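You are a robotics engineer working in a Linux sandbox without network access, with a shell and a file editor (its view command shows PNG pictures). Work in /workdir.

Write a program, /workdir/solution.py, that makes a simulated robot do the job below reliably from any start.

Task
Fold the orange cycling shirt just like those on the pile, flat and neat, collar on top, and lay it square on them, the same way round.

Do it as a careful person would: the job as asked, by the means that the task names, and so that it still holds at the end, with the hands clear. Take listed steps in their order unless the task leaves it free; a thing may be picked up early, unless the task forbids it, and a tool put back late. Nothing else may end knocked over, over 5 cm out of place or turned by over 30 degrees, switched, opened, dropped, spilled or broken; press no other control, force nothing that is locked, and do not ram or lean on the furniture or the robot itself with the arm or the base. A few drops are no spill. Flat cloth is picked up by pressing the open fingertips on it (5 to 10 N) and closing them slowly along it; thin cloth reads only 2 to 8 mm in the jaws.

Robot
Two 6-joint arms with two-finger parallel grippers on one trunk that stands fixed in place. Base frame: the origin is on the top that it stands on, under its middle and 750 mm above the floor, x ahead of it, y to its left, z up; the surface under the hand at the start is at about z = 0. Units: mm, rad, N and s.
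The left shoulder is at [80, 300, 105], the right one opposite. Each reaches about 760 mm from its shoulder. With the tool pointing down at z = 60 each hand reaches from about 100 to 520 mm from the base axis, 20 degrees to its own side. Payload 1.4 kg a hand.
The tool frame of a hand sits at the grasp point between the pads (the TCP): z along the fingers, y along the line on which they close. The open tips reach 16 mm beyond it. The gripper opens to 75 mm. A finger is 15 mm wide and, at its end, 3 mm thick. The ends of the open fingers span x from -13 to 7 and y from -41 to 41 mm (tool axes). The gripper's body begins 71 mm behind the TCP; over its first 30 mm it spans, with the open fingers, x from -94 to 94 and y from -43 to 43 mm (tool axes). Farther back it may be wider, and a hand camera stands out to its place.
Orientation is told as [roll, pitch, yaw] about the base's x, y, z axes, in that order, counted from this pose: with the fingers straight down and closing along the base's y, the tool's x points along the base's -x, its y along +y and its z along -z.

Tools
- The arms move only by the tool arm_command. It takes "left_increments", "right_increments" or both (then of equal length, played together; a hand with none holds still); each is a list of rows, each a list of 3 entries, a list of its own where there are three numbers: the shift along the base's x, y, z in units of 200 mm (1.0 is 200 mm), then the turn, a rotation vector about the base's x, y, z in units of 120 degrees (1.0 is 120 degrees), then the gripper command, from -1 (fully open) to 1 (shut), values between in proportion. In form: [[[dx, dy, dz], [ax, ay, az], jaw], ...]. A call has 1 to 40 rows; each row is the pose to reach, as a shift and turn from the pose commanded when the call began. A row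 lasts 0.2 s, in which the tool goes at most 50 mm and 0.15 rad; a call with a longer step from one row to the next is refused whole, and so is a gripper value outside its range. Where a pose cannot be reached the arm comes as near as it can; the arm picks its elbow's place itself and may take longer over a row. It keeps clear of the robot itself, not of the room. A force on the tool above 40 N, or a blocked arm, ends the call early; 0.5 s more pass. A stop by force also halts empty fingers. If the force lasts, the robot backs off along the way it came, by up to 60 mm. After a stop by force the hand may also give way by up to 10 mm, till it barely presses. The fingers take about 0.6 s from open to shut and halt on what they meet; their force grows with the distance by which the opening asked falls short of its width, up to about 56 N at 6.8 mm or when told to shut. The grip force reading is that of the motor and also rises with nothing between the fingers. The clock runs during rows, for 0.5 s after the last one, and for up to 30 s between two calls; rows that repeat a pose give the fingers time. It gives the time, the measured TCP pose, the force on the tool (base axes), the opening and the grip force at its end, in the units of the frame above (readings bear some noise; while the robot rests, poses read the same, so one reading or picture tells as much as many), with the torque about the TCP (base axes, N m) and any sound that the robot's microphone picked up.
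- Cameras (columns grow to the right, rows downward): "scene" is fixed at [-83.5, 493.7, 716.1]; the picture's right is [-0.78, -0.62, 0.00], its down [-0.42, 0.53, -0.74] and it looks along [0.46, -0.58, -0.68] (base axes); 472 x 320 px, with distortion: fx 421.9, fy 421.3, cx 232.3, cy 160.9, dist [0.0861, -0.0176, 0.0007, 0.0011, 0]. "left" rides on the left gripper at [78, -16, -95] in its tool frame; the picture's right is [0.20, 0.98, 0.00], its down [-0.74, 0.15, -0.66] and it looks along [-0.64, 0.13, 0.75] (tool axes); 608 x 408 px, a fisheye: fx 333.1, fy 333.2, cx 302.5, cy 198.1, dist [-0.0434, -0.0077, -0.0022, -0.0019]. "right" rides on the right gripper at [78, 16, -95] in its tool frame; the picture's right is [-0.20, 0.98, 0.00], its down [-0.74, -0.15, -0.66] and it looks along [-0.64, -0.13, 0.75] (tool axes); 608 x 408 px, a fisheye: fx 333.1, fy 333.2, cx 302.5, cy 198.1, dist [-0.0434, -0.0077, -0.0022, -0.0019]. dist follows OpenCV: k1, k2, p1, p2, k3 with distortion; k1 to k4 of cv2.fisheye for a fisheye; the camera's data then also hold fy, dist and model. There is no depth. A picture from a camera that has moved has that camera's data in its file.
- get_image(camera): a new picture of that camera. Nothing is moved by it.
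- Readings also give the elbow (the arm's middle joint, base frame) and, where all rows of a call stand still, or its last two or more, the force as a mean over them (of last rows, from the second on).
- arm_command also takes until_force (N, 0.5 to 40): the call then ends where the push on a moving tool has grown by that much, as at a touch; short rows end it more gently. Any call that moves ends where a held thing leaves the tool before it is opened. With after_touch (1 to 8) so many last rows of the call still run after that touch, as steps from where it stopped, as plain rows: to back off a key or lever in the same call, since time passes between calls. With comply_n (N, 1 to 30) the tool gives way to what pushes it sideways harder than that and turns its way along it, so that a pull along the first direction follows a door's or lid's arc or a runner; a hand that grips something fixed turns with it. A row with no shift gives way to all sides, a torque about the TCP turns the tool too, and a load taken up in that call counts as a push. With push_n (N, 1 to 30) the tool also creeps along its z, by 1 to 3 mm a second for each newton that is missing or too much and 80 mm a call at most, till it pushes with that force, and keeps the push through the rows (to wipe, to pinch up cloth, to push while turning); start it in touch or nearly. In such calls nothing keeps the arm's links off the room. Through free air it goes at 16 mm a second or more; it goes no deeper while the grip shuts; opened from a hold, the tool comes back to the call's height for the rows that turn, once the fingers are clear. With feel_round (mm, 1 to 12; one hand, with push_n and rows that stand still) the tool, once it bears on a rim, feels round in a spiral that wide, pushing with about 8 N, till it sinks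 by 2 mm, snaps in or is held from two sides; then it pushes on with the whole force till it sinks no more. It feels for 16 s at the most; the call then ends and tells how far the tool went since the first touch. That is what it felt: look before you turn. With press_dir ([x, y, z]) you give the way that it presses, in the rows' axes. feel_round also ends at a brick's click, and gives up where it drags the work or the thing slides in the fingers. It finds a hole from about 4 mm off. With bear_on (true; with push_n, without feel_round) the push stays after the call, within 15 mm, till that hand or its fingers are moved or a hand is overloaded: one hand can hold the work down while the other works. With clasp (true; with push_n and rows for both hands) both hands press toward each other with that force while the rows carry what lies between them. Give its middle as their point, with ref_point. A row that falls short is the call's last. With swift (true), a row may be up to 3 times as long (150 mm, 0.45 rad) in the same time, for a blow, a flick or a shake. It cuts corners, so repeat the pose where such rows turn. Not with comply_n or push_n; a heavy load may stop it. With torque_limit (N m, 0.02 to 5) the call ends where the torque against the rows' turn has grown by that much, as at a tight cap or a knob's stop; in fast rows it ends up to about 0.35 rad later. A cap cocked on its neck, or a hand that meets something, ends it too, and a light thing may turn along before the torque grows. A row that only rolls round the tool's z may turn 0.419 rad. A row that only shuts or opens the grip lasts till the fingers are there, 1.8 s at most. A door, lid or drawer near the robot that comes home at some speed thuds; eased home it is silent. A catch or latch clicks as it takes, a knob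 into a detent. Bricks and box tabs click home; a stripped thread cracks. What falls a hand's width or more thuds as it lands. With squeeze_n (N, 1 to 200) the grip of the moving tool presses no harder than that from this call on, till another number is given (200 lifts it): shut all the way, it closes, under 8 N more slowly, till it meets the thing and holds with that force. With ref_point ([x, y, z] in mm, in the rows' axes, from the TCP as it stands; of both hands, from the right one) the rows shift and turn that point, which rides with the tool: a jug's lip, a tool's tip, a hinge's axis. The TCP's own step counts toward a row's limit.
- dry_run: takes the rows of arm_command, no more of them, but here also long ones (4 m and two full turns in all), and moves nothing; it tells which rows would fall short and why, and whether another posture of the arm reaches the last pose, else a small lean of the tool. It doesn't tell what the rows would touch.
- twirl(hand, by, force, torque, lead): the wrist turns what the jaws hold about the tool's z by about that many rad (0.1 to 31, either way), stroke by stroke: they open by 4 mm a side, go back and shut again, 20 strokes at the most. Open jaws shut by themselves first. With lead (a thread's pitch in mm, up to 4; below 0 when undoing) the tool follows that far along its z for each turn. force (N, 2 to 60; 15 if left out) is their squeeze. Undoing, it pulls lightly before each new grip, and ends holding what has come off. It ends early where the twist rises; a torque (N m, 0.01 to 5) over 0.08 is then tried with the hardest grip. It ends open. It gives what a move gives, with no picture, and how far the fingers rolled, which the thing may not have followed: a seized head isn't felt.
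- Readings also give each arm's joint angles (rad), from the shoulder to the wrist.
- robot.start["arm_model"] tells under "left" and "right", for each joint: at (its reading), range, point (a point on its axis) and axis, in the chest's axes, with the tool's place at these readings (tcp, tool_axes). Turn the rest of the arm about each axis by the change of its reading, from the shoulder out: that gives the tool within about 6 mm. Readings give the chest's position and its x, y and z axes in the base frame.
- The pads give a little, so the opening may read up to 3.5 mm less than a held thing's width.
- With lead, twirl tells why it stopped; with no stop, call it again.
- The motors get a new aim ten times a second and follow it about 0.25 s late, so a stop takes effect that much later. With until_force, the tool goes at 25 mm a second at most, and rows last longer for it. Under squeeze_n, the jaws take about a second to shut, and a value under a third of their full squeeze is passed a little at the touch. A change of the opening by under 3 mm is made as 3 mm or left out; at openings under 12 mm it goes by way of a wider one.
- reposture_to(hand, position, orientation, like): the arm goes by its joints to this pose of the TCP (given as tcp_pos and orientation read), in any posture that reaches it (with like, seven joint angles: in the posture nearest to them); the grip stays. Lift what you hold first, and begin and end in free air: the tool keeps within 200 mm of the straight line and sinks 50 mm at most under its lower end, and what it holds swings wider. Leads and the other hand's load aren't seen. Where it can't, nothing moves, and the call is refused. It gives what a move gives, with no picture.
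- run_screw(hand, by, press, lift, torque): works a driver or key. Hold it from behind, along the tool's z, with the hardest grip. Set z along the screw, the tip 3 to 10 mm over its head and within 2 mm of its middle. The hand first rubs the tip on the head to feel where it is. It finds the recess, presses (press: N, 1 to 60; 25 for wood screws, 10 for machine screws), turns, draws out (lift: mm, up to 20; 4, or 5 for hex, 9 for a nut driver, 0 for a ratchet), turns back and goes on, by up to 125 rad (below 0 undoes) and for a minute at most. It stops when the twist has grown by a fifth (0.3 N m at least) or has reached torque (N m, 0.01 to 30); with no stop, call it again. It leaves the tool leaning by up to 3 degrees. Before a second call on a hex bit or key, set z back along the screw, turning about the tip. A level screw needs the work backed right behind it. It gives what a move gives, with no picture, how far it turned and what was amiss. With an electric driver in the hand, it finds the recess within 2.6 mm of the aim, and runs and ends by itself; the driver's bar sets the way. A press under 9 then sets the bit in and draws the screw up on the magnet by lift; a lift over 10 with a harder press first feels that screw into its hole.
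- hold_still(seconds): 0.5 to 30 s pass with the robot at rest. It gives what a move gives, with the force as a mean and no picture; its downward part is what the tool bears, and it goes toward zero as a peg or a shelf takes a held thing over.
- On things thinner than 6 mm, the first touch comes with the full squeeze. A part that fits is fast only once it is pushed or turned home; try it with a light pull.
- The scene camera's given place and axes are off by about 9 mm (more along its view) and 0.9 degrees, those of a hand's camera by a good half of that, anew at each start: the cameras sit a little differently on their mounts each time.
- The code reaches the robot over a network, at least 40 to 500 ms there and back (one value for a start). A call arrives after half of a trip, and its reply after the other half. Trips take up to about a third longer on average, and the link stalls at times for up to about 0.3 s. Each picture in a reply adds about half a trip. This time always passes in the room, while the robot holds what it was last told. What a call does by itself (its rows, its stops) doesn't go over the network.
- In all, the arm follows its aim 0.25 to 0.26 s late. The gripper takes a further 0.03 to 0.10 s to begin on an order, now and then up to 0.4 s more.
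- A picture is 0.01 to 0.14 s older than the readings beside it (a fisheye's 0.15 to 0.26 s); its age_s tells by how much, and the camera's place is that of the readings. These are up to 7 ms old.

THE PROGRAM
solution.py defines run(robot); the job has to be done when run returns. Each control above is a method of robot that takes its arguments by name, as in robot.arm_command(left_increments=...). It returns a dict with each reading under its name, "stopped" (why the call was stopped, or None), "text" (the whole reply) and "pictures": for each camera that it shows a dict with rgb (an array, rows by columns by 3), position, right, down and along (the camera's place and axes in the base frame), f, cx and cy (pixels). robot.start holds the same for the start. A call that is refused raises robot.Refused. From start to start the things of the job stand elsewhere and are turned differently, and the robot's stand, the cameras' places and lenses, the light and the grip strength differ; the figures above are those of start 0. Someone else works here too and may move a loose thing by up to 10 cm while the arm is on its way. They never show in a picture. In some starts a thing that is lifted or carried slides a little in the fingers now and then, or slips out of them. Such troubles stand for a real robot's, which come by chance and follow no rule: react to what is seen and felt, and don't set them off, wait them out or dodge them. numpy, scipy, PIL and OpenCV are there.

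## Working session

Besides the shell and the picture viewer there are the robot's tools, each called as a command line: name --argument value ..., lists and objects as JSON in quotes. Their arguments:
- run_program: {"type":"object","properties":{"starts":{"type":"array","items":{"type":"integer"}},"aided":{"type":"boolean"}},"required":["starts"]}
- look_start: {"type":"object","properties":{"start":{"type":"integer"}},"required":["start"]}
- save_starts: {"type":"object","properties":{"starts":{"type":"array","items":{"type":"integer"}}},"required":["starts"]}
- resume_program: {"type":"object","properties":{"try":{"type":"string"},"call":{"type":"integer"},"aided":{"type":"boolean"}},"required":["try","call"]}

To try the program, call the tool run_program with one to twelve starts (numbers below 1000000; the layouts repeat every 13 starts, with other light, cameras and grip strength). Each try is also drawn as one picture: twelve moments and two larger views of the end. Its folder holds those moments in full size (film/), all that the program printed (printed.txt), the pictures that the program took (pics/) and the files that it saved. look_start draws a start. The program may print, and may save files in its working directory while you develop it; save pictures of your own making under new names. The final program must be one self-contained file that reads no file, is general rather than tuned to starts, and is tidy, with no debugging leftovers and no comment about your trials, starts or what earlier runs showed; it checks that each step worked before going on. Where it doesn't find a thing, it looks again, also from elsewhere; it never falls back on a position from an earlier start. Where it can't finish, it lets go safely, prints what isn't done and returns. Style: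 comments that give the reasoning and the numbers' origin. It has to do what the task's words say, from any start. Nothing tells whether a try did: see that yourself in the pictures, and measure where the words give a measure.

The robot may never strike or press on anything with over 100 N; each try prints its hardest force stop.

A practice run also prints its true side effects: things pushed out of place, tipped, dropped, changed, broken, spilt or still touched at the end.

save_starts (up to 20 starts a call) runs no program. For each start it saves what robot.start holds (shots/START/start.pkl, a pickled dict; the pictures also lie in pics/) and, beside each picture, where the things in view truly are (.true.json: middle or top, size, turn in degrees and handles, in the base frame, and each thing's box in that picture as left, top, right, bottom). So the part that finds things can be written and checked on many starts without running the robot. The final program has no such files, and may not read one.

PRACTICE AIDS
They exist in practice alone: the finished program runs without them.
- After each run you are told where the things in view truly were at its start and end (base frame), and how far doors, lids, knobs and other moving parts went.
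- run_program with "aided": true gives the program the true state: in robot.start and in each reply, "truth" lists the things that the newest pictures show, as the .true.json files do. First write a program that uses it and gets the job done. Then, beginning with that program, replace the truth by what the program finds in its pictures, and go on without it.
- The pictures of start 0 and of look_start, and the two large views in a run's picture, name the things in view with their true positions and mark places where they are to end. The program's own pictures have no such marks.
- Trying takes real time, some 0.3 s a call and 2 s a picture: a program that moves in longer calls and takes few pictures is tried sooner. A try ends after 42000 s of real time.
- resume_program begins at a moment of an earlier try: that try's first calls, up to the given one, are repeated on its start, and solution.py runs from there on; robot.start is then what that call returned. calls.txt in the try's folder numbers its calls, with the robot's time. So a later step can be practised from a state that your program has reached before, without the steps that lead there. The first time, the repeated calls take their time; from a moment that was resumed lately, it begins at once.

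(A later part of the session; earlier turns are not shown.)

```bash
cd /workdir && cat src/b_see.py src/c_pile.py && cat dev/fake.py dev/mont.py
```

```text
# ---------------------------------------------------------------- seeing

def project(lens, rays):
    """Pixels of directions in a fisheye camera's own axes."""
    k = lens["dist"]
    r = np.hypot(rays[..., 0], rays[..., 1]) + 1e-9
    t = np.minimum(np.arctan2(r, rays[..., 2]), 1.45)
    scale = t * (1 + t**2 * (k[0] + t**2 * (k[1] + t**2 * (k[2] + t**2 * k[3])))) / r
    return np.stack([lens["cx"] + lens["f"] * rays[..., 0] * scale,
                     lens["cy"] + lens["fy"] * rays[..., 1] * scale], -1)


def unproject(lens, pixels):
    K = np.array([[lens["f"], 0, lens["cx"]], [0, lens["fy"], lens["cy"]], [0, 0, 1.0]])
    flat = cv2.fisheye.undistortPoints(pixels.reshape(-1, 1, 2).astype(float), K, np.array(lens["dist"], float))
    return np.c_[flat[:, 0], np.ones(len(pixels))]


def free_field(hand, margin):
    """Where a hand camera's picture shows neither its rim nor the shut fingers."""
    free = np.zeros((408, 608), np.uint8)
    cv2.circle(free, (302, 198), 330, 1, -1)
    fingers = np.array([(303, 148), (321, 148), (345, 205), (424, 300), (424, 315), (466, 315), (480, 408),
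                        (165, 408), (170, 345), (218, 335), (222, 290), (285, 205)])
    cv2.fillPoly(free, [fingers if hand == "right" else fingers * [-1, 1] + [605, 0]], 0)
    return cv2.erode(free, np.ones((2 * margin + 1,) * 2), borderValue=0) > 0


def colours(rgb):
    """Hue in degrees, saturation and value from 0 to 1, after taking out the camera's colour cast
    (judged by the bright, pale pixels, which are mostly table)."""
    image = cv2.GaussianBlur(rgb.astype(np.float32), (0, 0), 0.8)
    pale = (image.min(2) > 0.75 * image.max(2)) & (image.min(2) > 120)
    if pale.sum() > 2000:
        white = np.median(image[pale], axis=0)
        image *= white.mean() / white
    return np.moveaxis(cv2.cvtColor(image / 255, cv2.COLOR_RGB2HSV), -1, 0)


def is_orange(rgb):
    hue, saturation, value = colours(rgb)
    return ((hue < 33) | (hue > 352)) & (saturation > 0.36) & (value > 0.25)


class View:
    """A hand camera's picture, with the means to lay it on a level plane."""

    def __init__(self, picture, arm):
        self.rgb, self.lens, self.arm = picture["rgb"], picture, arm
        self.read_place = np.array(picture["position"], float)
        self.read_axes = np.array([picture["right"], picture["down"], picture["along"]], float)
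        _, tool, points, axes = arm.chain(arm.posture() - arm.offsets)
        # How the camera turns and shifts with the six joint offsets and the six of its mount.
        self.sway = np.block([[axes.T, tool, np.zeros((3, 3))],
                              [np.cross(axes, self.read_place - points).T, np.zeros((3, 3)), tool]])
        self.shut = arm.opening < 5

    def pose(self, error=None):
        if error is None:
            error = self.sway @ np.r_[self.arm.offsets, self.arm.mount]
        return self.read_place + error[3:], self.read_axes @ turn(error[:3]).T

    def on_plane(self, rays, z, error=None):
        place, axes = self.pose(error)
        d = rays @ axes
        return place[:2] + d[:, :2] * ((z - place[2]) / np.minimum(d[:, 2], -0.05))[:, None]

    def blobs(self, mask):
        """Outlines, in pixels, of the mask's sizeable patches, the largest first."""
        mask = cv2.morphologyEx(mask.astype(np.uint8), cv2.MORPH_OPEN, np.ones((3, 3)))
        found = cv2.findContours(mask, cv2.RETR_EXTERNAL, cv2.CHAIN_APPROX_NONE)[0]
        return [c[:, 0].astype(float) for c in sorted(found, key=cv2.contourArea, reverse=True)
                if cv2.contourArea(c) > 1500]

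    def edge(self, outline):
        """Rays to an outline, set to a fraction of a pixel, which of them are the thing's own edge
        (and not the picture's or a finger's), and which have bare table beside them."""
        tangent = np.roll(outline, -3, 0) - np.roll(outline, 3, 0)
        normal = tangent[:, ::-1] * [-1, 1] / (np.hypot(*tangent.T)[:, None] + 1e-9)
        probe = outline[:, None] + normal[:, None] * np.arange(-4, 4.1, 0.5)[:, None]
        colour = np.stack([map_coordinates(self.rgb[..., i].astype(float), [probe[..., 1], probe[..., 0]],
                                           order=1, mode="nearest") for i in range(3)], -1)
        inner, outer = colour[:, :2].mean(1), colour[:, -2:].mean(1)
        change = (outer - inner)[:, None]
        share = ((colour - inner[:, None]) * change).sum(-1) / ((change * change).sum(-1) + 1)
        pixels = outline + normal * (4.25 - 0.5 * share.clip(0, 1).sum(1))[:, None].clip(-2, 2)
        own = free_field(self.arm.hand, 4)[outline[:, 1].astype(int), outline[:, 0].astype(int)]
        if not self.shut:
            own = (outer.max(1) > 110) & (np.abs(outline - [303.5, 203.5]) < [298, 198]).all(1)
        table = (outer.min(1) > 90) & (outer.min(1) > 0.7 * outer.max(1))
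        return unproject(self.lens, pixels), own, own & table

    def shirt_edge(self):
        """`edge` for the orange patch that borders most on the table: wood in the room is orange too."""
        edges = [self.edge(outline) for outline in self.blobs(is_orange(self.rgb))[:6]]
        edges = [e for e in edges if e[2].sum() > 60]
        return max(edges, key=lambda e: e[2].sum()) if edges else None

    def shirt_outline(self, z):
        """Points on the shirt's edge, which lies about z over the table."""
        edge = self.shirt_edge()
        return np.zeros((0, 2)) if edge is None else self.on_plane(edge[0][edge[1]], z)


class Shirt:
    """A T-shirt's cut in its own frame, from the middle of the collar's back edge.

    The numbers are this kind of shirt's outline, measured in calibrated pictures; `stretch`
    fits them to the one on the table."""

    CUT = np.array([(0, 0), (-2, 23), (-8, 42), (-17, 53), (-5, 66), (28, 147), (62, 210), (94, 260),
                    (187, 203), (170, 165), (433, 165)], float)

    def __init__(self, stretch=(1, 1)):
        self.half = self.CUT * stretch
        self.outline = np.vstack([self.half[::-1], self.half[1:] * [1, -1]])
        self.top, self.length = self.half[3, 0], self.half[-1, 0]
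        self.cuff, self.armpit, self.corner = self.half[7:9], self.half[9], self.half[10]


def find_flat_shirt(points):
    """The frame that lays the cut best on these edge points, and their median misfit."""
    points = points[::max(1, len(points) // 120)]
    outline, middle, fits = Shirt().outline, (points.min(0) + points.max(0)) / 2, []
    for angle in np.arange(0, 2 * np.pi, np.pi / 8):
        fit = least_squares(lambda x: edge_distance(Frame(x[:2], x[2]).local(points), outline),
                            np.r_[middle - 200 * toward(angle), angle], loss="soft_l1", f_scale=8,
                            x_scale=[1, 1, 0.005], max_nfev=25)
        fits.append((fit.cost, Frame(fit.x[:2], wrap(fit.x[2])), np.median(np.abs(fit.fun))))
    return min(fits, key=lambda f: f[0])[1:]


def calibrate(views, frame):
    """Fits the shirt's place and size and both arms' errors so that all views of the flat shirt agree.

    Sets the arms' offsets and mounts; returns the shirt's frame, its cut and the median misfit."""
    seen = [(view, view.shirt_edge()) for view in views]
    seen = [(view, edge[0][edge[2]][::4]) for view, edge in seen if edge is not None]
    # Expected sizes of the unknowns: the joints' add up to the stated 2 to 6 degrees at the hand.
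    arm_spread = np.r_[np.radians([1, 1, 1.5, 1.5, 1.5, 2.5, 0.4, 0.4, 0.4]), 3, 3, 3]
    view_spread = np.r_[np.radians([0.3] * 3), 1.5, 1.5, 1.5]
    spread = np.r_[100, 100, 0.3, 0.01, 0.01, arm_spread, arm_spread, np.tile(view_spread, len(seen))]
    x = np.zeros(len(spread))

    def misfit(view, rays, y):
        return edge_distance(frame.moved(y[:2], y[2]).local(view.on_plane(rays, 2.5, y[5:])), Shirt(1 + y[3:5]).outline)

    steps = np.r_[0.1, 0.1, [2e-4] * 6, 0.1, 0.1, 0.1]
    for trusted in (30, 20, 12, 8, 5, 3, 2, 1.5, 1.5, 1.5):     # mm; worse points count for little
        normal, pull, errors = np.diag(spread**-2), x / spread**2, []
        for i, (view, rays) in enumerate(seen):
            mix = np.zeros((11, len(x)))
            mix[:5, :5] = np.eye(5)
            first = 5 + 12 * HANDS.index(view.arm.hand)
            mix[5:, first:first + 12] = view.sway
            mix[5:, 29 + 6 * i:35 + 6 * i] = np.eye(6)
            y = mix @ x
            error = misfit(view, rays, y)
            J = np.array([(misfit(view, rays, y + d) - error) / d.sum() for d in np.diag(steps)]).T @ mix
            weight = 1 / (1 + (error / trusted)**2)**2 / trusted**2
            normal += J.T @ (J * weight[:, None])
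            pull += J.T @ (error * weight)
            errors += list(np.abs(error))
        x -= np.linalg.solve(normal, pull)
    for view, _ in seen:
        first = 5 + 12 * HANDS.index(view.arm.hand)
        view.arm.offsets, view.arm.mount = x[first:first + 6], x[first + 6:first + 12]
    return frame.moved(x[:2], x[2]), Shirt(1 + x[3:5]), np.median(errors)


def follow(frame, marks, outline):
    """Moves the frame so that its marks lie on the outline; also gives the share of them that do."""
    tree = cKDTree(outline)

    def misfit(x):
        return tree.query(frame.moved(x[:2], x[2]).world(marks))[0]

    fits = [least_squares(misfit, [u, v, 0], loss="soft_l1", f_scale=3, x_scale=[1, 1, 0.005], max_nfev=30)
            for u, v in ((0, 0), (0, 25), (0, -25), (25, 0), (-25, 0))]
    fit = min(fits, key=lambda f: f.cost)
    return frame.moved(fit.x[:2], fit.x[2]), np.mean(fit.fun < 6)


class Pile:
    """The top shirt of the pile: its frame (from its middle, u away from the collar), size and height."""

    def __init__(self, frame, length, width, height, edge):
        self.frame, self.length, self.width, self.height, self.edge = frame, length, width, height, edge

    def corners(self):
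        return self.frame.world(np.array([(-1, -1), (1, -1), (1, 1), (-1, 1)]) * [self.length / 2, self.width / 2])


def side_lines(local):
    """Offset and slope of the left and right edges of a long patch, from the middle of its length."""
    u0, u1 = local[:, 0].min(), local[:, 0].max()
    middle = local[np.abs(local[:, 0] - (u0 + u1) / 2) < 0.33 * (u1 - u0)]
    centre = (middle[:, 1].min() + middle[:, 1].max()) / 2
    return [np.polyfit(*middle[side * (middle[:, 1] - centre) > 0].T, 1) for side in (1, -1)]


def fit_packet(points):
    """Frame (from the middle, u away from the collar), length and width of a folded shirt's outline,
    and the depth of the collar's notch, which tells that end from the fold."""
    centre, size, degrees = cv2.minAreaRect(points.astype(np.float32))
    frame = Frame(centre, np.radians(degrees + (90 if size[1] > size[0] else 0)))
    for _ in range(2):
        left, right = side_lines(frame.local(points))
        frame = frame.moved([0, (left[1] + right[1]) / 2], np.arctan((left[0] + right[0]) / 2))
    u, v = frame.local(points).T
    width = left[1] - right[1]

    def notch(way):
        middle, wings = np.abs(v) < 0.08 * width, np.abs(np.abs(v) - 0.27 * width) < 0.1 * width
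        if not middle.any() or not wings.any():
            return 0.0
        return np.mean([(way * u[wings & (s * v > 0)]).max(initial=0) for s in (1, -1)]) - (way * u[middle]).max()

    depths = notch(-1), notch(1)
    frame = frame.moved([(u.min() + u.max()) / 2, 0], 0 if depths[0] > depths[1] else np.pi)
    return frame, u.max() - u.min(), width, max(depths) - min(depths)


def pile_edges(view):
    """Rays to the edge of each coloured patch, other than orange, that stands on the table: to the
    top shirt's own edge, going by the patch's chief colour."""
    hue, saturation, value = colours(view.rgb)
    coloured = (saturation > 0.3) & (value > 0.15) & ~is_orange(view.rgb)
    for outline in view.blobs(coloured)[:8]:
        if view.edge(outline)[2].mean() < 0.3:
            continue
        patch = cv2.fillPoly(np.zeros(hue.shape, np.uint8), [outline.astype(np.int32)], 1).astype(bool) & coloured
        chief = np.argmax(np.histogram(hue[patch], 24, (0, 360))[0]) * 15 + 7.5
        for top in view.blobs(patch & (np.abs(wrap(np.radians(hue - chief))) < 0.7))[:1]:
            rays, own, _ = view.edge(top)
            yield rays[own], own.mean()


def find_pile(view, height):
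    """The pile in this view, or None. A folded shirt's outline is its edge at half its thickness,
    about 10 mm under its top."""
    for rays, whole in pile_edges(view):
        points = view.on_plane(rays, height - 10)
        size = np.sort(cv2.minAreaRect(points.astype(np.float32))[1]) if len(points) > 50 else (0, 0)
        if whole > 0.97 and size[0] > 120 and size[1] < 330:
            frame, length, width, notch = fit_packet(points)
            if notch > 6:
                return Pile(frame, length, width, height, points)
    return None
"""A stand-in robot: ideal arms, and flat drawings of ideal folds. Catches crashes and unreachable rows."""
import pickle,json,sys,time,os
os.makedirs('/tmp/fk',exist_ok=True); src=open('/workdir/solution.py').read()
exec(open('/workdir/dev/lib.py').read())
os.chdir('/tmp/fk')
class Fake:
    class Refused(Exception): pass
    def __init__(s,i,G):
        s.G=G
        s.start=pickle.load(open(f'/workdir/shots/{i}/start.pkl','rb'))
        s.start['truth']=t=json.load(open(f'/workdir/shots/{i}/pics/000_scene.true.json'))['things']
        c=np.array(t[0]['own_corners'])[:,:2]; n=np.array(t[0]['neck'][:2])
        s.frame=G['Frame'](n,G['bearing']((c[0]+c[1])/2-n)); s.pile=G['Frame'](t[1]['centre'][:2],np.radians(t[1]['yaw']-90))
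        s.r={k:v for k,v in s.start.items() if k!='arm_model'}
        s.k={h:Kin(s.start,h) for h in('left','right')}
        s.c={h:[np.array(s.r[h+'_tcp_pos']),rpy(s.r[h+'_orientation'])] for h in s.k}
        s.q={h:s.k[h].q0.copy() for h in s.k}; s.pinches=0; s.cam={}
        for h in s.k:
            p=s.start['pictures'][h]; R=s.c[h][1]; s.cam[h]=(cam_axes(p)@R,R.T@(p['position']-s.c[h][0]))
        for h in s.k: s.start['pictures'][h]=s.get_image(h)['pictures'][h]
    def arm_command(s,left_increments=None,right_increments=None,swift=False,push_n=None,**kw):
        s.r=dict(s.r); n=0
        for h,rows in(('left',left_increments),('right',right_increments)):
            if not rows: continue
            assert len(rows)<=40; n=len(rows)
            p0,Q0=s.c[h]; pl,Ql=p0,Q0
            for d,a,j in rows:
                p=p0+200*np.array(d); Q=rotv(np.array(a)*2*np.pi/3)@Q0; m=3 if swift else 1
                assert np.linalg.norm(p-pl)<=50*m and np.linalg.norm(logr(Q@Ql.T))<=.15*m,('step',p-pl,logr(Q@Ql.T))
                assert -1<=j<=1
                q,e=s.k[h].ik(p,Q,s.q[h],margin=0)
                if e>1: print('   !!! unreachable',h,np.round(p),round(e,1),np.round(q,2))
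                if swift and p[2]<70: print('   !!! low swift',h,np.round(p))
                s.q[h]=q; pl,Ql=p,Q
            if push_n and j>.9: s.pinches+=1
            s.c[h]=[p,Q]
            s.r[h+'_tcp_pos']=list(p); s.r[h+'_orientation']=list(Rot.from_matrix(Q@R0).as_euler('xyz'))
            s.r[h+'_joint angles']=list(np.insert(s.q[h],2,0)); s.r[h+'_finger_gap']=max(2.5,(1-j)*37.5)
            s.r[h+'_wrist_force']=[0,0,6.0 if push_n else 0]; s.r['stopped']=None
        s.r['time']+=.2*n+.8+(1 if push_n else 0)
        return s.r
    def hold_still(s,seconds): return s.r
    def get_image(s,camera):
        s.r['time']+=.4; G=s.G
        pic=dict(s.start['pictures'][camera])
        if camera!='scene':
            p,R=s.c[camera]; A=s.cam[camera][0]@R.T
            pic.update(position=p+R@s.cam[camera][1],right=A[0],down=A[1],along=A[2])
            im=np.full((408,608,3),215,np.uint8)
            def draw(fr,poly,z,col):
                P=fr.world(G['along_line'](np.vstack([poly,poly[:1]]),5))
                cv2.fillPoly(im,[np.round(project0(pic,np.c_[P,np.full(len(P),z)])*8).astype(np.int32)],col,cv2.LINE_AA,3)
            cut=G['Shirt'].CUT; k=s.pinches
            def half(sl,co,L=433): return cut if not sl else np.vstack([cut[:5],[(5,92)]+([(L,80)] if co else [(300,100),(433,104)])])
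            def both(a,b): return np.vstack([a[::-1],b[1:]*[1,-1]])
            pk=both(half(1,1,208),half(1,1,208))
            draw(s.pile,pk-[96,0],32,(60,130,200))
            job=G['_S']['job'] if '_S' in G else None
            log=open('log.txt').read() if os.path.exists('log.txt') else ''
            fr=job.frame if job and job.frame and 'fold_sleeve' in log else s.frame
            k=log.count('== fold_sleeve'); c=log.count('== fold_corner')
            if '== fold_in_half' in log: draw(fr,pk-[96,0],10,(235,120,50))
            else: draw(fr,both(half(k>0,c>0),half(k>1,c>1)),3,(235,120,50))
            pic['rgb']=im
        return {'pictures':{camera:pic},'truth':s.start['truth'],'stopped':None,'text':'taken'}
for i in map(int,sys.argv[1:]):
    os.system('rm -f /tmp/fk/*'); G={}; exec(compile(src,'solution.py','exec'),G)
    t=time.process_time(); f=Fake(i,G); G['run'](f)
    L=open('log.txt').read().split('\n') if os.path.exists('log.txt') else []
    print('start',i,'sim %.0f cpu %.1f'%(f.r['time'],time.process_time()-t),' '.join(l[5]+l.split()[-1] if l.startswith('PLAN') else l for l in L if l.startswith(('PLAN','DRAG'))))
exec(open('/workdir/dev/viz.py').read())
# usage: mont.py run starts(comma) pattern(comma) scale [cols]
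run=sys.argv[1]; starts=sys.argv[2].split(','); pats=sys.argv[3].split(','); sc=float(sys.argv[4])
rows=[]
for s in starts:
    fs=sorted(f for p in pats for f in glob.glob(f'/workdir/runs/{run}_start{s}/v*{p}.jpg'))
    rows.append([lab(cv2.resize(cv2.imread(f),None,fx=sc,fy=sc,interpolation=cv2.INTER_AREA),s+' '+os.path.basename(f)[1:-4]) for f in fs])
if len(sys.argv)>5: n=int(sys.argv[5]); ims=sum(rows,[])
else:
    n=max(map(len,rows)); b=np.zeros((10,10,3),np.uint8); ims=sum([r+[b]*(n-len(r)) for r in rows],[])
m=tile(ims,n); cv2.imwrite('/workdir/dev/m.png',m); print(m.shape)
```

View /workdir/start0/pics/000_scene.png

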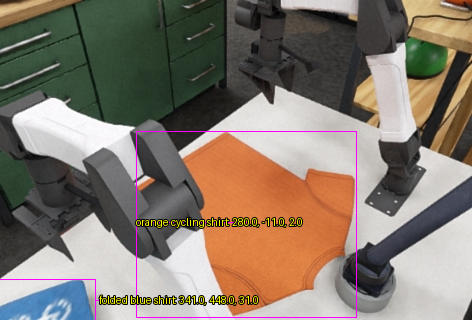

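```bash
cd /workdir && ls runs/007_start5 runs/007_start10 && python3 dev/mont.py 007 4,5,10,11 top,pack,final 0.42 && grep -v "^ t=" runs/007_start5/log.txt | head -60
```

```text
runs/007_start10:
calls.txt
film
film.png
log.txt
moves.pkl
pics
printed.txt
solution.py
v01_top.jpg
v02_top.jpg
v03_top.jpg
v04_slide_laidr.jpg
v05_top.jpg
v06_fold_in_half_hoverl.jpg
v07_fold_in_half_hoverr.jpg
v08_fold_in_half_apexl.jpg
v09_fold_in_half_apexr.jpg
v10_fold_in_half_apexS.jpg
v11_pack.jpg
v12_slide_laidr.jpg
v13_pack.jpg
v14_lay_hoverl.jpg
v15_lay_hoverr.jpg
v16_lay_apexl.jpg
v17_lay_apexr.jpg
v18_lay_apexS.jpg
v19_lay_apexl.jpg
v20_lay_apexr.jpg
v21_lay_apexS.jpg
v22_lay_laidl.jpg
v23_lay_laidr.jpg
v24_lay_laidS.jpg
v25_final.jpg
views.pkl

runs/007_start5:
calls.txt
film
film.png
log.txt
moves.pkl
pics
printed.txt
solution.py
v01_top.jpg
v02_top.jpg
v03_top.jpg
v04_slide_laidr.jpg
v05_top.jpg
v06_fold_in_half_hoverl.jpg
v07_fold_in_half_hoverr.jpg
v08_fold_in_half_apexl.jpg
v09_fold_in_half_apexr.jpg
v10_fold_in_half_apexS.jpg
v11_pack.jpg
v12_slide_laidr.jpg
v13_pack.jpg
v14_lay_hoverl.jpg
v15_lay_hoverr.jpg
v16_lay_apexl.jpg
v17_lay_apexr.jpg
v18_lay_apexS.jpg
v19_lay_apexl.jpg
v20_lay_apexr.jpg
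v21_lay_apexS.jpg
v22_lay_laidl.jpg
v23_lay_laidr.jpg
v24_lay_laidS.jpg
v25_final.jpg
views.pkl
(880, 1456, 3)
VARIANT {'sleeve': 'b'}
== survey
CAL [ 270. -407.] 44.4 [432. 165.] 0.29 [array([ 0.8,  1.1, -0.6, -2.9, -1.6, -1.1]), array([-0.3, -0.6,  0. ,  0.7,  1.6, -0.5])]
PILE [282. 108.] 48.8 220.0 175.0
WATCH right [ 270. -406.] 44.8 0.89
== fold_sleeve
PLAN right 0.0
GAP fold_sleeve 2.4
WATCH right [ 260. -395.] 43.1 0.84
== fold_sleeve
PLAN right 0.0
GAP fold_sleeve 3.3
WATCH right [ 264. -402.] 45.0 0.78
== slide
PLAN right 0.0
WATCH right [ 182. -249.] 28.3 0.72
== fold_in_half
STRIP [-6.000e-02  8.344e+01] [ -0.17 -78.2 ] [  58.2  -148.64]
PLAN left 12.1
PLAN right 13.7
GAP fold_in_half 6.4 0.0
MISSED
PACKET right [ 228. -217.] 29.5 219.0 163.0
== slide
PLAN right 0.0
PACKET right [ 436. -142.] 198.5 223.0 164.0
== lay
PLAN left 14.2
PLAN right 14.0
GAP lay 0.0 0.0
MISSED
real 3011
```

View /workdir/dev/m.png

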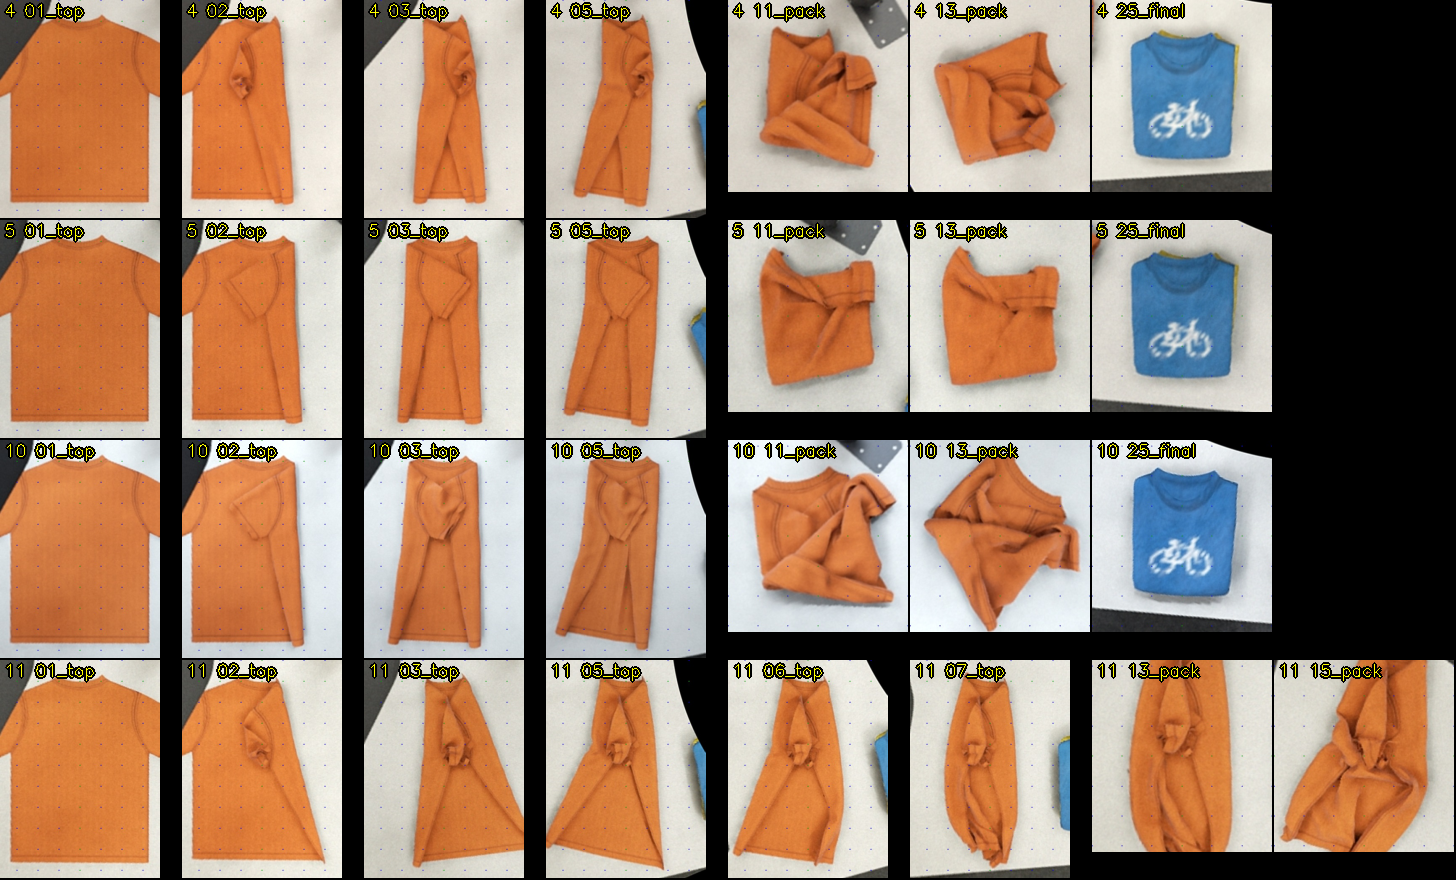

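```bash
cd /workdir && python3 dev/mont.py 007 5,10 fold_in_half_hoverl,fold_in_half_hoverr,lay_hoverl,lay_hoverr 0.6 4 && sed -n '/== fold_in_half/,$p' runs/007_start5/log.txt | cut -c1-170 | head -70
```

```text
(494, 1468, 3)
== fold_in_half
STRIP [-6.000e-02  8.344e+01] [ -0.17 -78.2 ] [  58.2  -148.64]
PLAN left 12.1
PLAN right 13.7
 t=94.6 r n=8 tip [ 617. -169.  118.] err [ 1. -1.  6.] lean 35 hd 117 F [-6.4 -1.8 -2.1] gap 48.4 q [ 0.3  0.8  0.7  1.   1.6 -0.3] swift 
 t=97.4 l n=10 tip [530. -10. 118.] err [-1.  1.  7.] lean 21 hd -64 F [-3.8  2.5 -1.8] gap 48.4 q [ 0.7  0.8  0.7  1.2  1.7 -2. ] swift 
 t=99.0 l n=3 tip [533. -10.  63.] err [2. 2. 6.] lean 29 hd -66 F [ 0.7 -1.   0.9] gap 48.4 q [ 0.8  1.   0.7  1.2  2.  -2. ] 
 t=99.0 r n=3 tip [ 617. -167.   65.] err [0. 1. 8.] lean 31 hd 117 F [-7.2 -1.6 -1.4] gap 48.4 q [ 0.2  0.9  0.7  1.   1.4 -0.2] 
 t=101.6 l n=4 tip [532. -10.  10.] err [1. 0. 8.] lean 22 hd -65 F [-6.   4.6 -0.5] gap 48.4 q [ 0.8  1.1  0.7  1.2  1.9 -2. ] 
 t=101.6 r n=4 tip [ 618. -168.   13.] err [ 1.  1. 11.] lean 27 hd 117 F [1.3 0.4 1.6] gap 48.4 q [ 0.2  1.   0.7  0.9  1.4 -0.2] 
 t=109.8 l n=9 tip [554. -13.  -0.] err [22. -1. -3.] lean 25 hd -66 F [-2.8  0.   7.6] gap 6.4 q [ 0.7  1.1  0.8  1.   1.9 -2. ] push_n 
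 t=109.8 r n=9 tip [ 622. -162.    9.] err [6. 6. 6.] lean 26 hd 118 F [-6.1 -2.5  7.9] gap 0.0 q [ 0.2  1.1  0.6  1.   1.4 -0.2] push_n 
 t=111.1 l n=2 tip [556. -11.   2.] err [ 23.   0. -25.] lean 27 hd -66 F [-0.6  0.3  1.8] gap 6.4 q [ 0.7  1.1  0.8  1.   2.  -2. ] 
 t=111.1 r n=2 tip [ 622. -162.   10.] err [  6.   6. -16.] lean 27 hd 117 F [-9.1 -2.8  1.5] gap 0.0 q [ 0.2  1.1  0.6  1.   1.5 -0.2] 
GAP fold_in_half 6.4 0.0
MISSED
 t=114.3 l n=12 tip [345. -82. 115.] err [ -5.  10. -23.] lean 9 hd -63 F [ 1.8 -1.5  0.2] gap 4.4 q [ 1.   0.7  0.9  1.4  1.6 -1.6] 
 t=114.3 r n=12 tip [ 438. -229.  121.] err [ 11.   7. -18.] lean 5 hd 119 F [4.9 1.8 1.7] gap 0.0 q [ 0.2  0.5  1.1  1.4  1.6 -0.3] 
 t=119.3 l n=14 tip [ 162. -163.   26.] err [-1.  4. -0.] lean 1 hd -63 F [-0.9  7.1 -0.8] gap 4.4 q [ 1.4  0.9  0.8  1.4  1.6 -1.2] 
 t=119.3 r n=14 tip [ 245. -310.   21.] err [ 4.  1. -5.] lean 3 hd 119 F [2.3 1.4 0.7] gap 0.0 q [ 0.  -0.1  2.3  1.   1.6 -0.5] 
 t=121.4 l n=6 tip [ 153. -167.   74.] err [ -3.   4. -12.] lean 6 hd -62 F [-0.2  3.8 -2.1] gap 30.1 q [ 1.5  0.8  0.8  1.4  1.6 -1.2] 
 t=121.4 r n=6 tip [ 236. -314.   77.] err [ 2. -0. -9.] lean 6 hd 120 F [-2.2  0.7 -1.3] gap 29.9 q [ 0.  -0.1  2.1  1.3  1.5 -0.5] 
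 t=124.2 l n=10 tip [310. 478. 185.] err [-3.  5. -6.] lean 20 hd 124 F [ 2.2 -0.5  0.9] gap 30.1 q [-0.6 -0.   1.5  1.3  1.6 -0. ] swift 
 t=126.6 r n=8 tip [ 361. -171.  438.] err [ 7. -4. -8.] lean 54 hd -17 F [-1.2  0.4 -3.3] gap 0.0 q [ 0.1 -0.2  1.   1.4  1.3  1.9] swift 
PACKET right [ 228. -217.] 29.5 219.0 163.0
== slide
PLAN right 0.0
 t=131.5 r n=5 tip [ 234. -217.  109.] err [ 7.  0. -5.] lean 0 hd 29 F [ 2.9 -0.8  1.7] gap 73.7 q [ 0.2 -0.3  2.1  1.4  1.6  1.3] swift 
 t=132.7 r n=2 tip [ 232. -217.   56.] err [ 5.  1. -3.] lean 0 hd 29 F [0.3 0.5 2.1] gap 73.7 q [ 0.2 -0.3  2.3  1.1  1.6  1.3] 
 t=134.3 r n=4 tip [ 235. -214.    9.] err [7. 2. 9.] lean 1 hd 29 F [ 1.6 -2.  17.1] gap 73.7 q [ 0.2 -0.2  2.4  0.9  1.6  1.3] 
 t=140.4 r n=26 tip [ 414. -139.   11.] err [ -3. -11.  11.] lean 2 hd -156 F [-5.4 -3.5  6.2] gap 73.7 q [ 0.5  0.5  1.5  1.1  1.6 -1.4] push_n 
 t=142.7 r n=5 tip [ 414. -134.   62.] err [  5.  -4. -12.] lean 1 hd -155 F [ 0.5 -0.6 -1.7] gap 73.7 q [ 0.5  0.5  1.4  1.3  1.6 -1.5] 
 t=145.8 r n=11 tip [ 477. -170.  361.] err [ 3.  6. -3.] lean 41 hd -16 F [-0.2  0.4 -1.4] gap 0.0 q [0.1 0.3 0.8 1.4 1.3 1.9] swift 
PACKET right [ 436. -142.] 198.5 223.0 164.0
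== lay
PLAN left 14.2
PLAN right 14.0
 t=150.5 r n=11 tip [ 354. -229.  113.] err [-0.  4.  2.] lean 0 hd -162 F [0.9 0.4 0.4] gap 42.5 q [ 0.4  0.1  1.7  1.3  1.6 -1.5] swift 
 t=152.7 l n=8 tip [339. -74. 119.] err [20. 43.  7.] lean 18 hd 24 F [-5.8  6.6 -4.4] gap 42.0 q [ 0.9  0.6  0.9  1.2  1.6 -0.2] swift 
 t=153.6 l n=2 tip [338. -74. 119.] err [17. 46. 60.] lean 18 hd 24 F [-0.5  0.6 -0.4] gap 42.0 q [ 0.9  0.6  0.9  1.3  1.6 -0.2] stopped in row 1 (left hand): the arm wa
 t=153.6 r n=2 tip [ 354. -235.  114.] err [-0. -3. 57.] lean 1 hd -162 F [ 0.8 -0.3 -0.5] gap 42.5 q [ 0.4  0.1  1.7  1.4  1.6 -1.5] stopped in row 1 (left hand): the ar
 t=155.6 l n=9 tip [337. -73. 119.] err [ 16.  48. 114.] lean 18 hd 24 F [-0.4  0.4  0.3] gap 42.0 q [ 0.9  0.6  0.9  1.3  1.6 -0.2] 
 t=155.6 r n=9 tip [ 358. -234.  111.] err [  4.  -1. 113.] lean 1 hd -162 F [1.7 0.4 2.5] gap 42.5 q [ 0.4  0.1  1.7  1.3  1.6 -1.5] 
 t=158.5 l n=9 tip [337. -74. 109.] err [ 16.  47. 104.] lean 17 hd 24 F [-0.3 -0.2  0.4] gap 0.0 q [ 0.9  0.6  1.   1.2  1.6 -0.2] push_n 
 t=158.5 r n=9 tip [ 358. -235.  100.] err [  4.  -3. 101.] lean 1 hd -163 F [ 2.4 -0.1  0.5] gap 0.0 q [ 0.4  0.1  1.7  1.3  1.6 -1.5] push_n 
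 t=159.8 l n=2 tip [339. -76. 125.] err [18. 45. 95.] lean 19 hd 24 F [-0.5  1.  -1.4] gap 0.0 q [ 0.9  0.6  0.9  1.2  1.6 -0.2] 
 t=159.8 r n=2 tip [ 355. -236.  123.] err [ 2. -3. 97.] lean 1 hd -162 F [-1.1 -0.8 -0.7] gap 0.0 q [ 0.4  0.1  1.6  1.4  1.6 -1.5] 
GAP lay 0.0 0.0
MISSED
 t=160.9 l n=28 tip [338. -80. 125.] err [ 191. -125. -134.] lean 20 hd 24 F [-0.7  0.6 -0.7] gap 0.0 q [ 1.   0.6  0.9  1.2  1.6 -0.2] 
 t=160.9 r n=28 tip [ 360. -232.  110.] err [ 128. -193. -156.] lean 1 hd -162 F [-1.6  0.1  0.1] gap 0.0 q [ 0.3  0.1  1.7  1.3  1.6 -1.5] 
 t=163.4 l n=24 tip [332. -74. 135.] err [ 106. -214.  -23.] lean 20 hd 25 F [ 3.4 -4.   2.5] gap 0.0 q [ 1.   0.6  0.9  1.3  1.6 -0.2] 
 t=163.4 r n=24 tip [ 359. -231.  109.] err [  39. -293.  -51.] lean 1 hd -162 F [-1.8 -1.3  0.7] gap 0.0 q [ 0.4  0.1  1.7  1.3  1.6 -1.5] 
 t=169.0 l n=31 tip [309. 116. 136.] err [   7. -105.   82.] lean 20 hd 40 F [ 2.2 -2.4  1.2] gap 0.0 q [ 0.5  0.1  1.6  1.2  1.3 -0.3] 
 t=169.0 r n=31 tip [393. -15. 124.] err [   0. -158.   74.] lean 9 hd -141 F [-1.8 -2.  -0.8] gap 0.0 q [ 0.8  0.5  1.1  1.4  1.5 -1.5] 
 t=171.8 l n=8 tip [310. 118. 136.] err [ -9. -18. -54.] lean 18 hd 40 F [-1.2  1.4 -2. ] gap 18.3 q [ 0.5  0.1  1.6  1.2  1.3 -0.3] 
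 t=171.8 r n=8 tip [397. -11. 124.] err [ -6. -21. -55.] lean 9 hd -141 F [-1.8 -2.4 -2.8] gap 18.0 q [ 0.8  0.6  1.   1.4  1.5 -1.5] 
 t=174.3 r n=9 tip [ 317. -479.  177.] err [  3.  -5. -15.] lean 20 hd 56 F [ 0.  -0.9 -1.5] gap 36.1 q [-0.6 -0.   1.6  1.2  1.5 -0. ] swift 
 t=176.8 l n=8 tip [335. 127. 433.] err [ -1.  -5. -13.] lean 56 hd -168 F [ 0.3  0.4 -4.1] gap 0.0 q [ 0.3 -0.2  1.1  1.3  1.3  1.9] swift 
 t=179.3 l n=6 tip [311. 469. 188.] err [-3. -4. -3.] lean 20 hd 124 F [ 0.5 -0.4  0.6] gap 0.0 q [-0.6 -0.   1.5  1.3  1.5 -0. ] swift 
real 3011
```

View /workdir/dev/m.png

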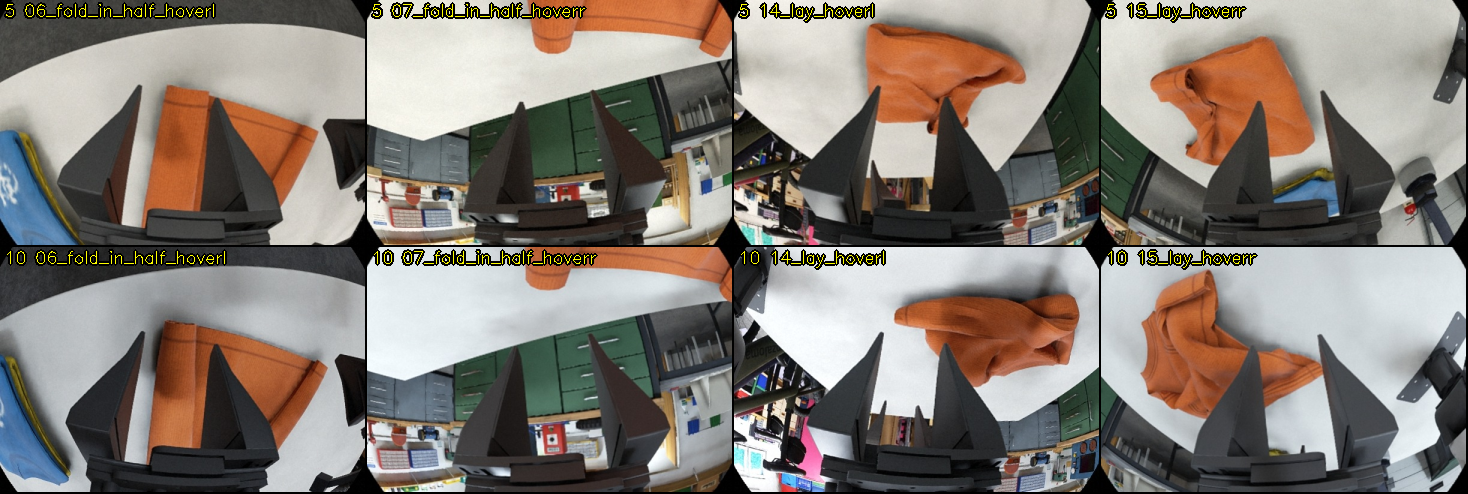

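```bash
cd /workdir && cat dev/e3.py | head -50; grep -h -i "fall short" -r runs/002_start1/printed.txt runs/003_start1/printed.txt runs/004_start0/*.txt 2>/dev/null | cut -c1-400 | head -8; python3 - <<'E'
import pickle
s=pickle.load(open('shots/0/start.pkl','rb'))
print(s['arm_model']['left'])
m=pickle.load(open('runs/007_start5/moves.pkl','rb'))
for x in m:
    if x['text'] and ('short' in x['text'] or 'blocked' in x['text']): print(x['text'][:500]); print()
E
```

```text
def run(robot):
    b = Bot(robot); t0=time.time()
    for h in b.cmd: b.cmd[h]=[np.array([b.pos(h)[0]+2,b.pos(h)[1],125.]),tool(np.pi/2),-1]
    s=[t for t in robot.start['truth'] if 'orange' in t['name']][0]
    def dry(h,p,R):
        p0,Q0,_=b.cmd[h]
        r=robot.dry_run(**{h+'_increments':[[list(map(float,(np.array(p)-p0)/200)),list(map(float,logr(R@Q0.T)/(2*np.pi/3))),-0.2]]})
        return r
    if s['neck'][0]==78:
        r=dry('right',[187,-225,14],tool(np.radians(119))); print(r)
        for name,h,p,hd,ln in [('cuff','right',[187,-225,14],119,(-.15,-.09)),('cuff','right',[187,-225,14],119,(-.3,-.18)),('cuff','right',[187,-225,14],75,(0,0)),('cuff','right',[187,-225,14],165,(0,0)),
            ('neck','left',[90,0,30],0,(0,0)),('neck','left',[110,0,30],0,(0,0)),('neck','left',[130,0,30],0,(0,0)),('neck','left',[90,0,30],0,(-.3,0)),('neck','left',[90,0,30],45,(0,0)),('neck','left',[90,0,30],90,(0,0)),
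            ('neck','right',[90,0,30],180,(0,0)),('neck','left',[110,0,30],0,(.3,0))]:
            print(name,h,p,hd,ln,dry(h,p,tool(np.radians(hd),ln))['text'][:230])
    n=np.array(s['neck'][:2]); c=np.array(s['centre'][:2])
    pile=np.array([t for t in robot.start['truth'] if 'blue' in t['name']][0]['centre'][:2])
    out=[]
    def view(h,q,tag):
        joint_move(b,h,np.array(q),1.0,tag,swift=True)
        b.go(h,[(None,None,None,1)])
        p=b.pic(h); out.append((h,tag,b.q(h),b.pos(h),b.ori(h),p))
    for h in ('right','left'):
        k=b.kin[h]
        az=lambda t: np.arctan2(*(np.array(t[:2]) - k.base)[::-1]) * k.ax[0][2]
        view(h,[az(c)-0.42,0,0.9,1.43,1.25,1.85],'top')
        view(h,[az(c)-0.2,0,0.9,1.43,1.45,1.95],'top2')
        view(h,[az(c)+0.42,0,0.9,1.43,1.9,-1.85],'top3')
        if h=='left':
            view(h,[az(pile)-0.45,0.1,1.1,1.43,1.2,1.7],'pile')
            view(h,[az(pile)+0.45,0.1,1.1,1.43,1.95,-1.7],'pile2')
        elif pile[1]<250:
            view(h,[az(pile)-0.3,0.45,0.75,1.4,1.2,1.7],'pile')
        view(h,[az(c),0.0,1.5,1.43,1.57,0],'low')
        view(h,[az(c)+.2,0.3,1.45,1.4,1.57,0.5],'low2')
        view(h,[-.6,-0.2,1.5,1.3,1.57,0],'park')
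    pickle.dump((out,robot.start['truth'],robot.start['arm_model']),open('views.pkl','wb'))
    print('real',round(time.time()-t0))
{'at': [0.00855, 0.44227, 0.0, 1.32401, 1.39818, 1.56504, 0.0089], 'range': [[-2.58309, 3.01942], [-1.53589, 2.05949], [0.0, 0.0], [0.03491, 3.05433], [-1.53589, 1.53589], [0.03491, 3.10669], [-2.05949, 2.05949]], 'point': [[60.0, 300.0, -40.9], [80.0, 299.8, 0.0], [80.0, 299.8, 0.0], [193.0, 298.8, 238.6], [444.9, 296.7, 250.0], [482.8, 296.4, 175.1], [442.5, 296.5, 140.7]], 'axis': [[0.0, 0.0, -1.0], [0.0086, 1.0, 0.0], [0.0, 0.0, 0.0], [0.0086, 1.0, 0.0], [0.0086, 1.0, 0.0], [0.9997, -0.0086, -0.0226], [0.0227, 0.0056, 0.9997]], 'slides': [False, False, False, False, False, False, False], 'tcp': [395.5, 295.8, 10.7], 'tool_axes': [[-0.9997, -0.0003, 0.0227], [-0.0004, 1.0, -0.0056], [-0.0227, -0.0056, -0.9997]]}
time: 152.7
left_tcp_pos: [334.2, -49.6, 137.4]
left_orientation: [0.075, -0.269, -1.129]
left_wrist_force: [-5.8, 6.6, -4.4]
left_wrist_torque: [0.1, 0.01, 0.01]
left_finger_gap: 42.0
left_grip_force: 0.1
left_joint angles: [0.932, 0.628, 0.0, 0.937, 1.299, 1.592, -0.19]
left_elbow: [164.0, 159.0, 319.1]
left hand out of reach, approached as far as the arm can: row 7 (row 7: the arm would meet the other arm; short by 43.0 mm and 0.105 rad)
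right_tcp_pos: [355.3, -230.5, 126.3]
right_orientation

time: 153.6
left_tcp_pos: [332.8, -48.6, 137.5]
left_orientation: [0.075, -0.263, -1.133]
left_wrist_force: [-0.5, 0.6, -0.4]
left_wrist_torque: [0.04, 0.04, 0.0]
left_finger_gap: 42.0
left_grip_force: 0.1
left_joint angles: [0.934, 0.625, 0.0, 0.941, 1.302, 1.593, -0.19]
left_elbow: [164.0, 160.0, 319.0]
left hand out of reach, approached as far as the arm can: row 1 (row 1: the arm would meet the other arm; short by 24.0 mm and 0.052 rad)
right_tcp_pos: [355.6, -231.2, 126.2]
right_orientation

time: 153.6
left_tcp_pos: [332.8, -48.6, 137.5]
left_orientation: [0.075, -0.263, -1.133]
left_wrist_force: [-0.5, 0.6, -0.4]
left_wrist_torque: [0.04, 0.04, 0.0]
left_finger_gap: 42.0
left_grip_force: 0.1
left_joint angles: [0.934, 0.625, 0.0, 0.941, 1.302, 1.593, -0.19]
left_elbow: [164.0, 160.0, 319.0]
left hand out of reach, approached as far as the arm can: row 1 (row 1: the arm would meet the other arm; short by 24.0 mm and 0.052 rad)
right_tcp_pos: [355.6, -231.2, 126.2]
right_orientation

time: 155.6
left_tcp_pos: [332.5, -48.3, 137.5]
left_orientation: [0.075, -0.262, -1.133]
left_wrist_force: [-0.4, 0.4, 0.3]
left_wrist_torque: [0.04, 0.0, 0.01]
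left_finger_gap: 42.0
left_grip_force: 0.1
left_joint angles: [0.934, 0.625, 0.0, 0.941, 1.304, 1.593, -0.19]
left_elbow: [164.0, 160.0, 319.0]
left hand out of reach, approached as far as the arm can: row 1 (row 1: the arm would meet the other arm; short by 13.0 mm and 0.017 rad)
right_tcp_pos: [359.1, -229.7, 123.4]
right_orientation:

time: 155.6
left_tcp_pos: [332.5, -48.3, 137.5]
left_orientation: [0.075, -0.262, -1.133]
left_wrist_force: [-0.4, 0.4, 0.3]
left_wrist_torque: [0.04, 0.0, 0.01]
left_finger_gap: 42.0
left_grip_force: 0.1
left_joint angles: [0.934, 0.625, 0.0, 0.941, 1.304, 1.593, -0.19]
left_elbow: [164.0, 160.0, 319.0]
left hand out of reach, approached as far as the arm can: row 1 (row 1: the arm would meet the other arm; short by 13.0 mm and 0.017 rad)
right_tcp_pos: [359.1, -229.7, 123.4]
right_orientation:

time: 160.9
left_tcp_pos: [333.4, -54.5, 143.2]
left_orientation: [0.07, -0.295, -1.134]
left_wrist_force: [-0.7, 0.6, -0.7]
left_wrist_torque: [0.03, 0.03, -0.01]
left_finger_gap: 0.0
left_grip_force: 42.2
left_joint angles: [0.937, 0.62, 0.0, 0.929, 1.29, 1.583, -0.19]
left_elbow: [162.9, 160.0, 320.2]
left hand out of reach, approached as far as the arm can: row 1 (row 1: the arm would meet the other arm; short by 15.0 mm and 0.017 rad)
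right_tcp_pos: [362.2, -228.1, 122.2]
right_orientation:

time: 160.9
left_tcp_pos: [333.4, -54.5, 143.2]
left_orientation: [0.07, -0.295, -1.134]
left_wrist_force: [-0.7, 0.6, -0.7]
left_wrist_torque: [0.03, 0.03, -0.01]
left_finger_gap: 0.0
left_grip_force: 42.2
left_joint angles: [0.937, 0.62, 0.0, 0.929, 1.29, 1.583, -0.19]
left_elbow: [162.9, 160.0, 320.2]
left hand out of reach, approached as far as the arm can: row 1 (row 1: the arm would meet the other arm; short by 15.0 mm and 0.017 rad)
right_tcp_pos: [362.2, -228.1, 122.2]
right_orientation:

time: 163.4
left_tcp_pos: [326.9, -49.0, 151.9]
left_orientation: [0.057, -0.298, -1.108]
left_wrist_force: [3.4, -4.0, 2.5]
left_wrist_torque: [0.03, -0.04, -0.02]
left_finger_gap: 0.0
left_grip_force: 42.1
left_joint angles: [0.937, 0.586, 0.0, 0.946, 1.306, 1.578, -0.164]
left_elbow: [158.9, 166.0, 325.0]
right_tcp_pos: [361.4, -226.5, 120.5]
right_orientation: [0.007, -0.042, 1.882]
right_wrist_force: [-1.8, -1.3, 0.7]
right_wrist_torque: [-0.04, -0.02, 0.0]
right_finger_gap: 0.0
right_grip_

time: 163.4
left_tcp_pos: [326.9, -49.0, 151.9]
left_orientation: [0.057, -0.298, -1.108]
left_wrist_force: [3.4, -4.0, 2.5]
left_wrist_torque: [0.03, -0.04, -0.02]
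left_finger_gap: 0.0
left_grip_force: 42.1
left_joint angles: [0.937, 0.586, 0.0, 0.946, 1.306, 1.578, -0.164]
left_elbow: [158.9, 166.0, 325.0]
right_tcp_pos: [361.4, -226.5, 120.5]
right_orientation: [0.007, -0.042, 1.882]
right_wrist_force: [-1.8, -1.3, 0.7]
right_wrist_torque: [-0.04, -0.02, 0.0]
right_finger_gap: 0.0
right_grip_

time: 169.0
left_tcp_pos: [297.1, 137.3, 151.1]
left_orientation: [-0.187, -0.231, -0.782]
left_wrist_force: [2.2, -2.4, 1.2]
left_wrist_torque: [0.03, 0.01, 0.02]
left_finger_gap: 0.0
left_grip_force: 42.3
left_joint angles: [0.503, 0.061, 0.0, 1.651, 1.258, 1.328, -0.279]
left_elbow: [92.2, 282.9, 368.9]
right_tcp_pos: [391.5, -11.8, 135.2]
right_orientation: [-0.139, -0.101, 2.258]
right_wrist_force: [-1.8, -2.0, -0.8]
right_wrist_torque: [-0.01, -0.04, 0.0]
right_finger_gap: 0.0
right_grip_f

time: 169.0
left_tcp_pos: [297.1, 137.3, 151.1]
left_orientation: [-0.187, -0.231, -0.782]
left_wrist_force: [2.2, -2.4, 1.2]
left_wrist_torque: [0.03, 0.01, 0.02]
left_finger_gap: 0.0
left_grip_force: 42.3
left_joint angles: [0.503, 0.061, 0.0, 1.651, 1.258, 1.328, -0.279]
left_elbow: [92.2, 282.9, 368.9]
right_tcp_pos: [391.5, -11.8, 135.2]
right_orientation: [-0.139, -0.101, 2.258]
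right_wrist_force: [-1.8, -2.0, -0.8]
right_wrist_torque: [-0.01, -0.04, 0.0]
right_finger_gap: 0.0
right_grip_f

time: 171.8
left_tcp_pos: [298.2, 140.2, 152.3]
left_orientation: [-0.164, -0.204, -0.787]
left_wrist_force: [-1.2, 1.4, -2.0]
left_wrist_torque: [-0.02, 0.01, 0.0]
left_finger_gap: 18.3
left_grip_force: 0.1
left_joint angles: [0.51, 0.079, 0.0, 1.627, 1.285, 1.356, -0.279]
left_elbow: [95.0, 280.1, 368.0]
left hand out of reach, approached as far as the arm can: row 2 (row 2: the arm would meet the other arm; short by 6.0 mm and 0.14 rad)
right_tcp_pos: [394.9, -7.8, 135.0]
right_orientation: [

time: 171.8
left_tcp_pos: [298.2, 140.2, 152.3]
left_orientation: [-0.164, -0.204, -0.787]
left_wrist_force: [-1.2, 1.4, -2.0]
left_wrist_torque: [-0.02, 0.01, 0.0]
left_finger_gap: 18.3
left_grip_force: 0.1
left_joint angles: [0.51, 0.079, 0.0, 1.627, 1.285, 1.356, -0.279]
left_elbow: [95.0, 280.1, 368.0]
left hand out of reach, approached as far as the arm can: row 2 (row 2: the arm would meet the other arm; short by 6.0 mm and 0.14 rad)
right_tcp_pos: [394.9, -7.8, 135.0]
right_orientation: [
```

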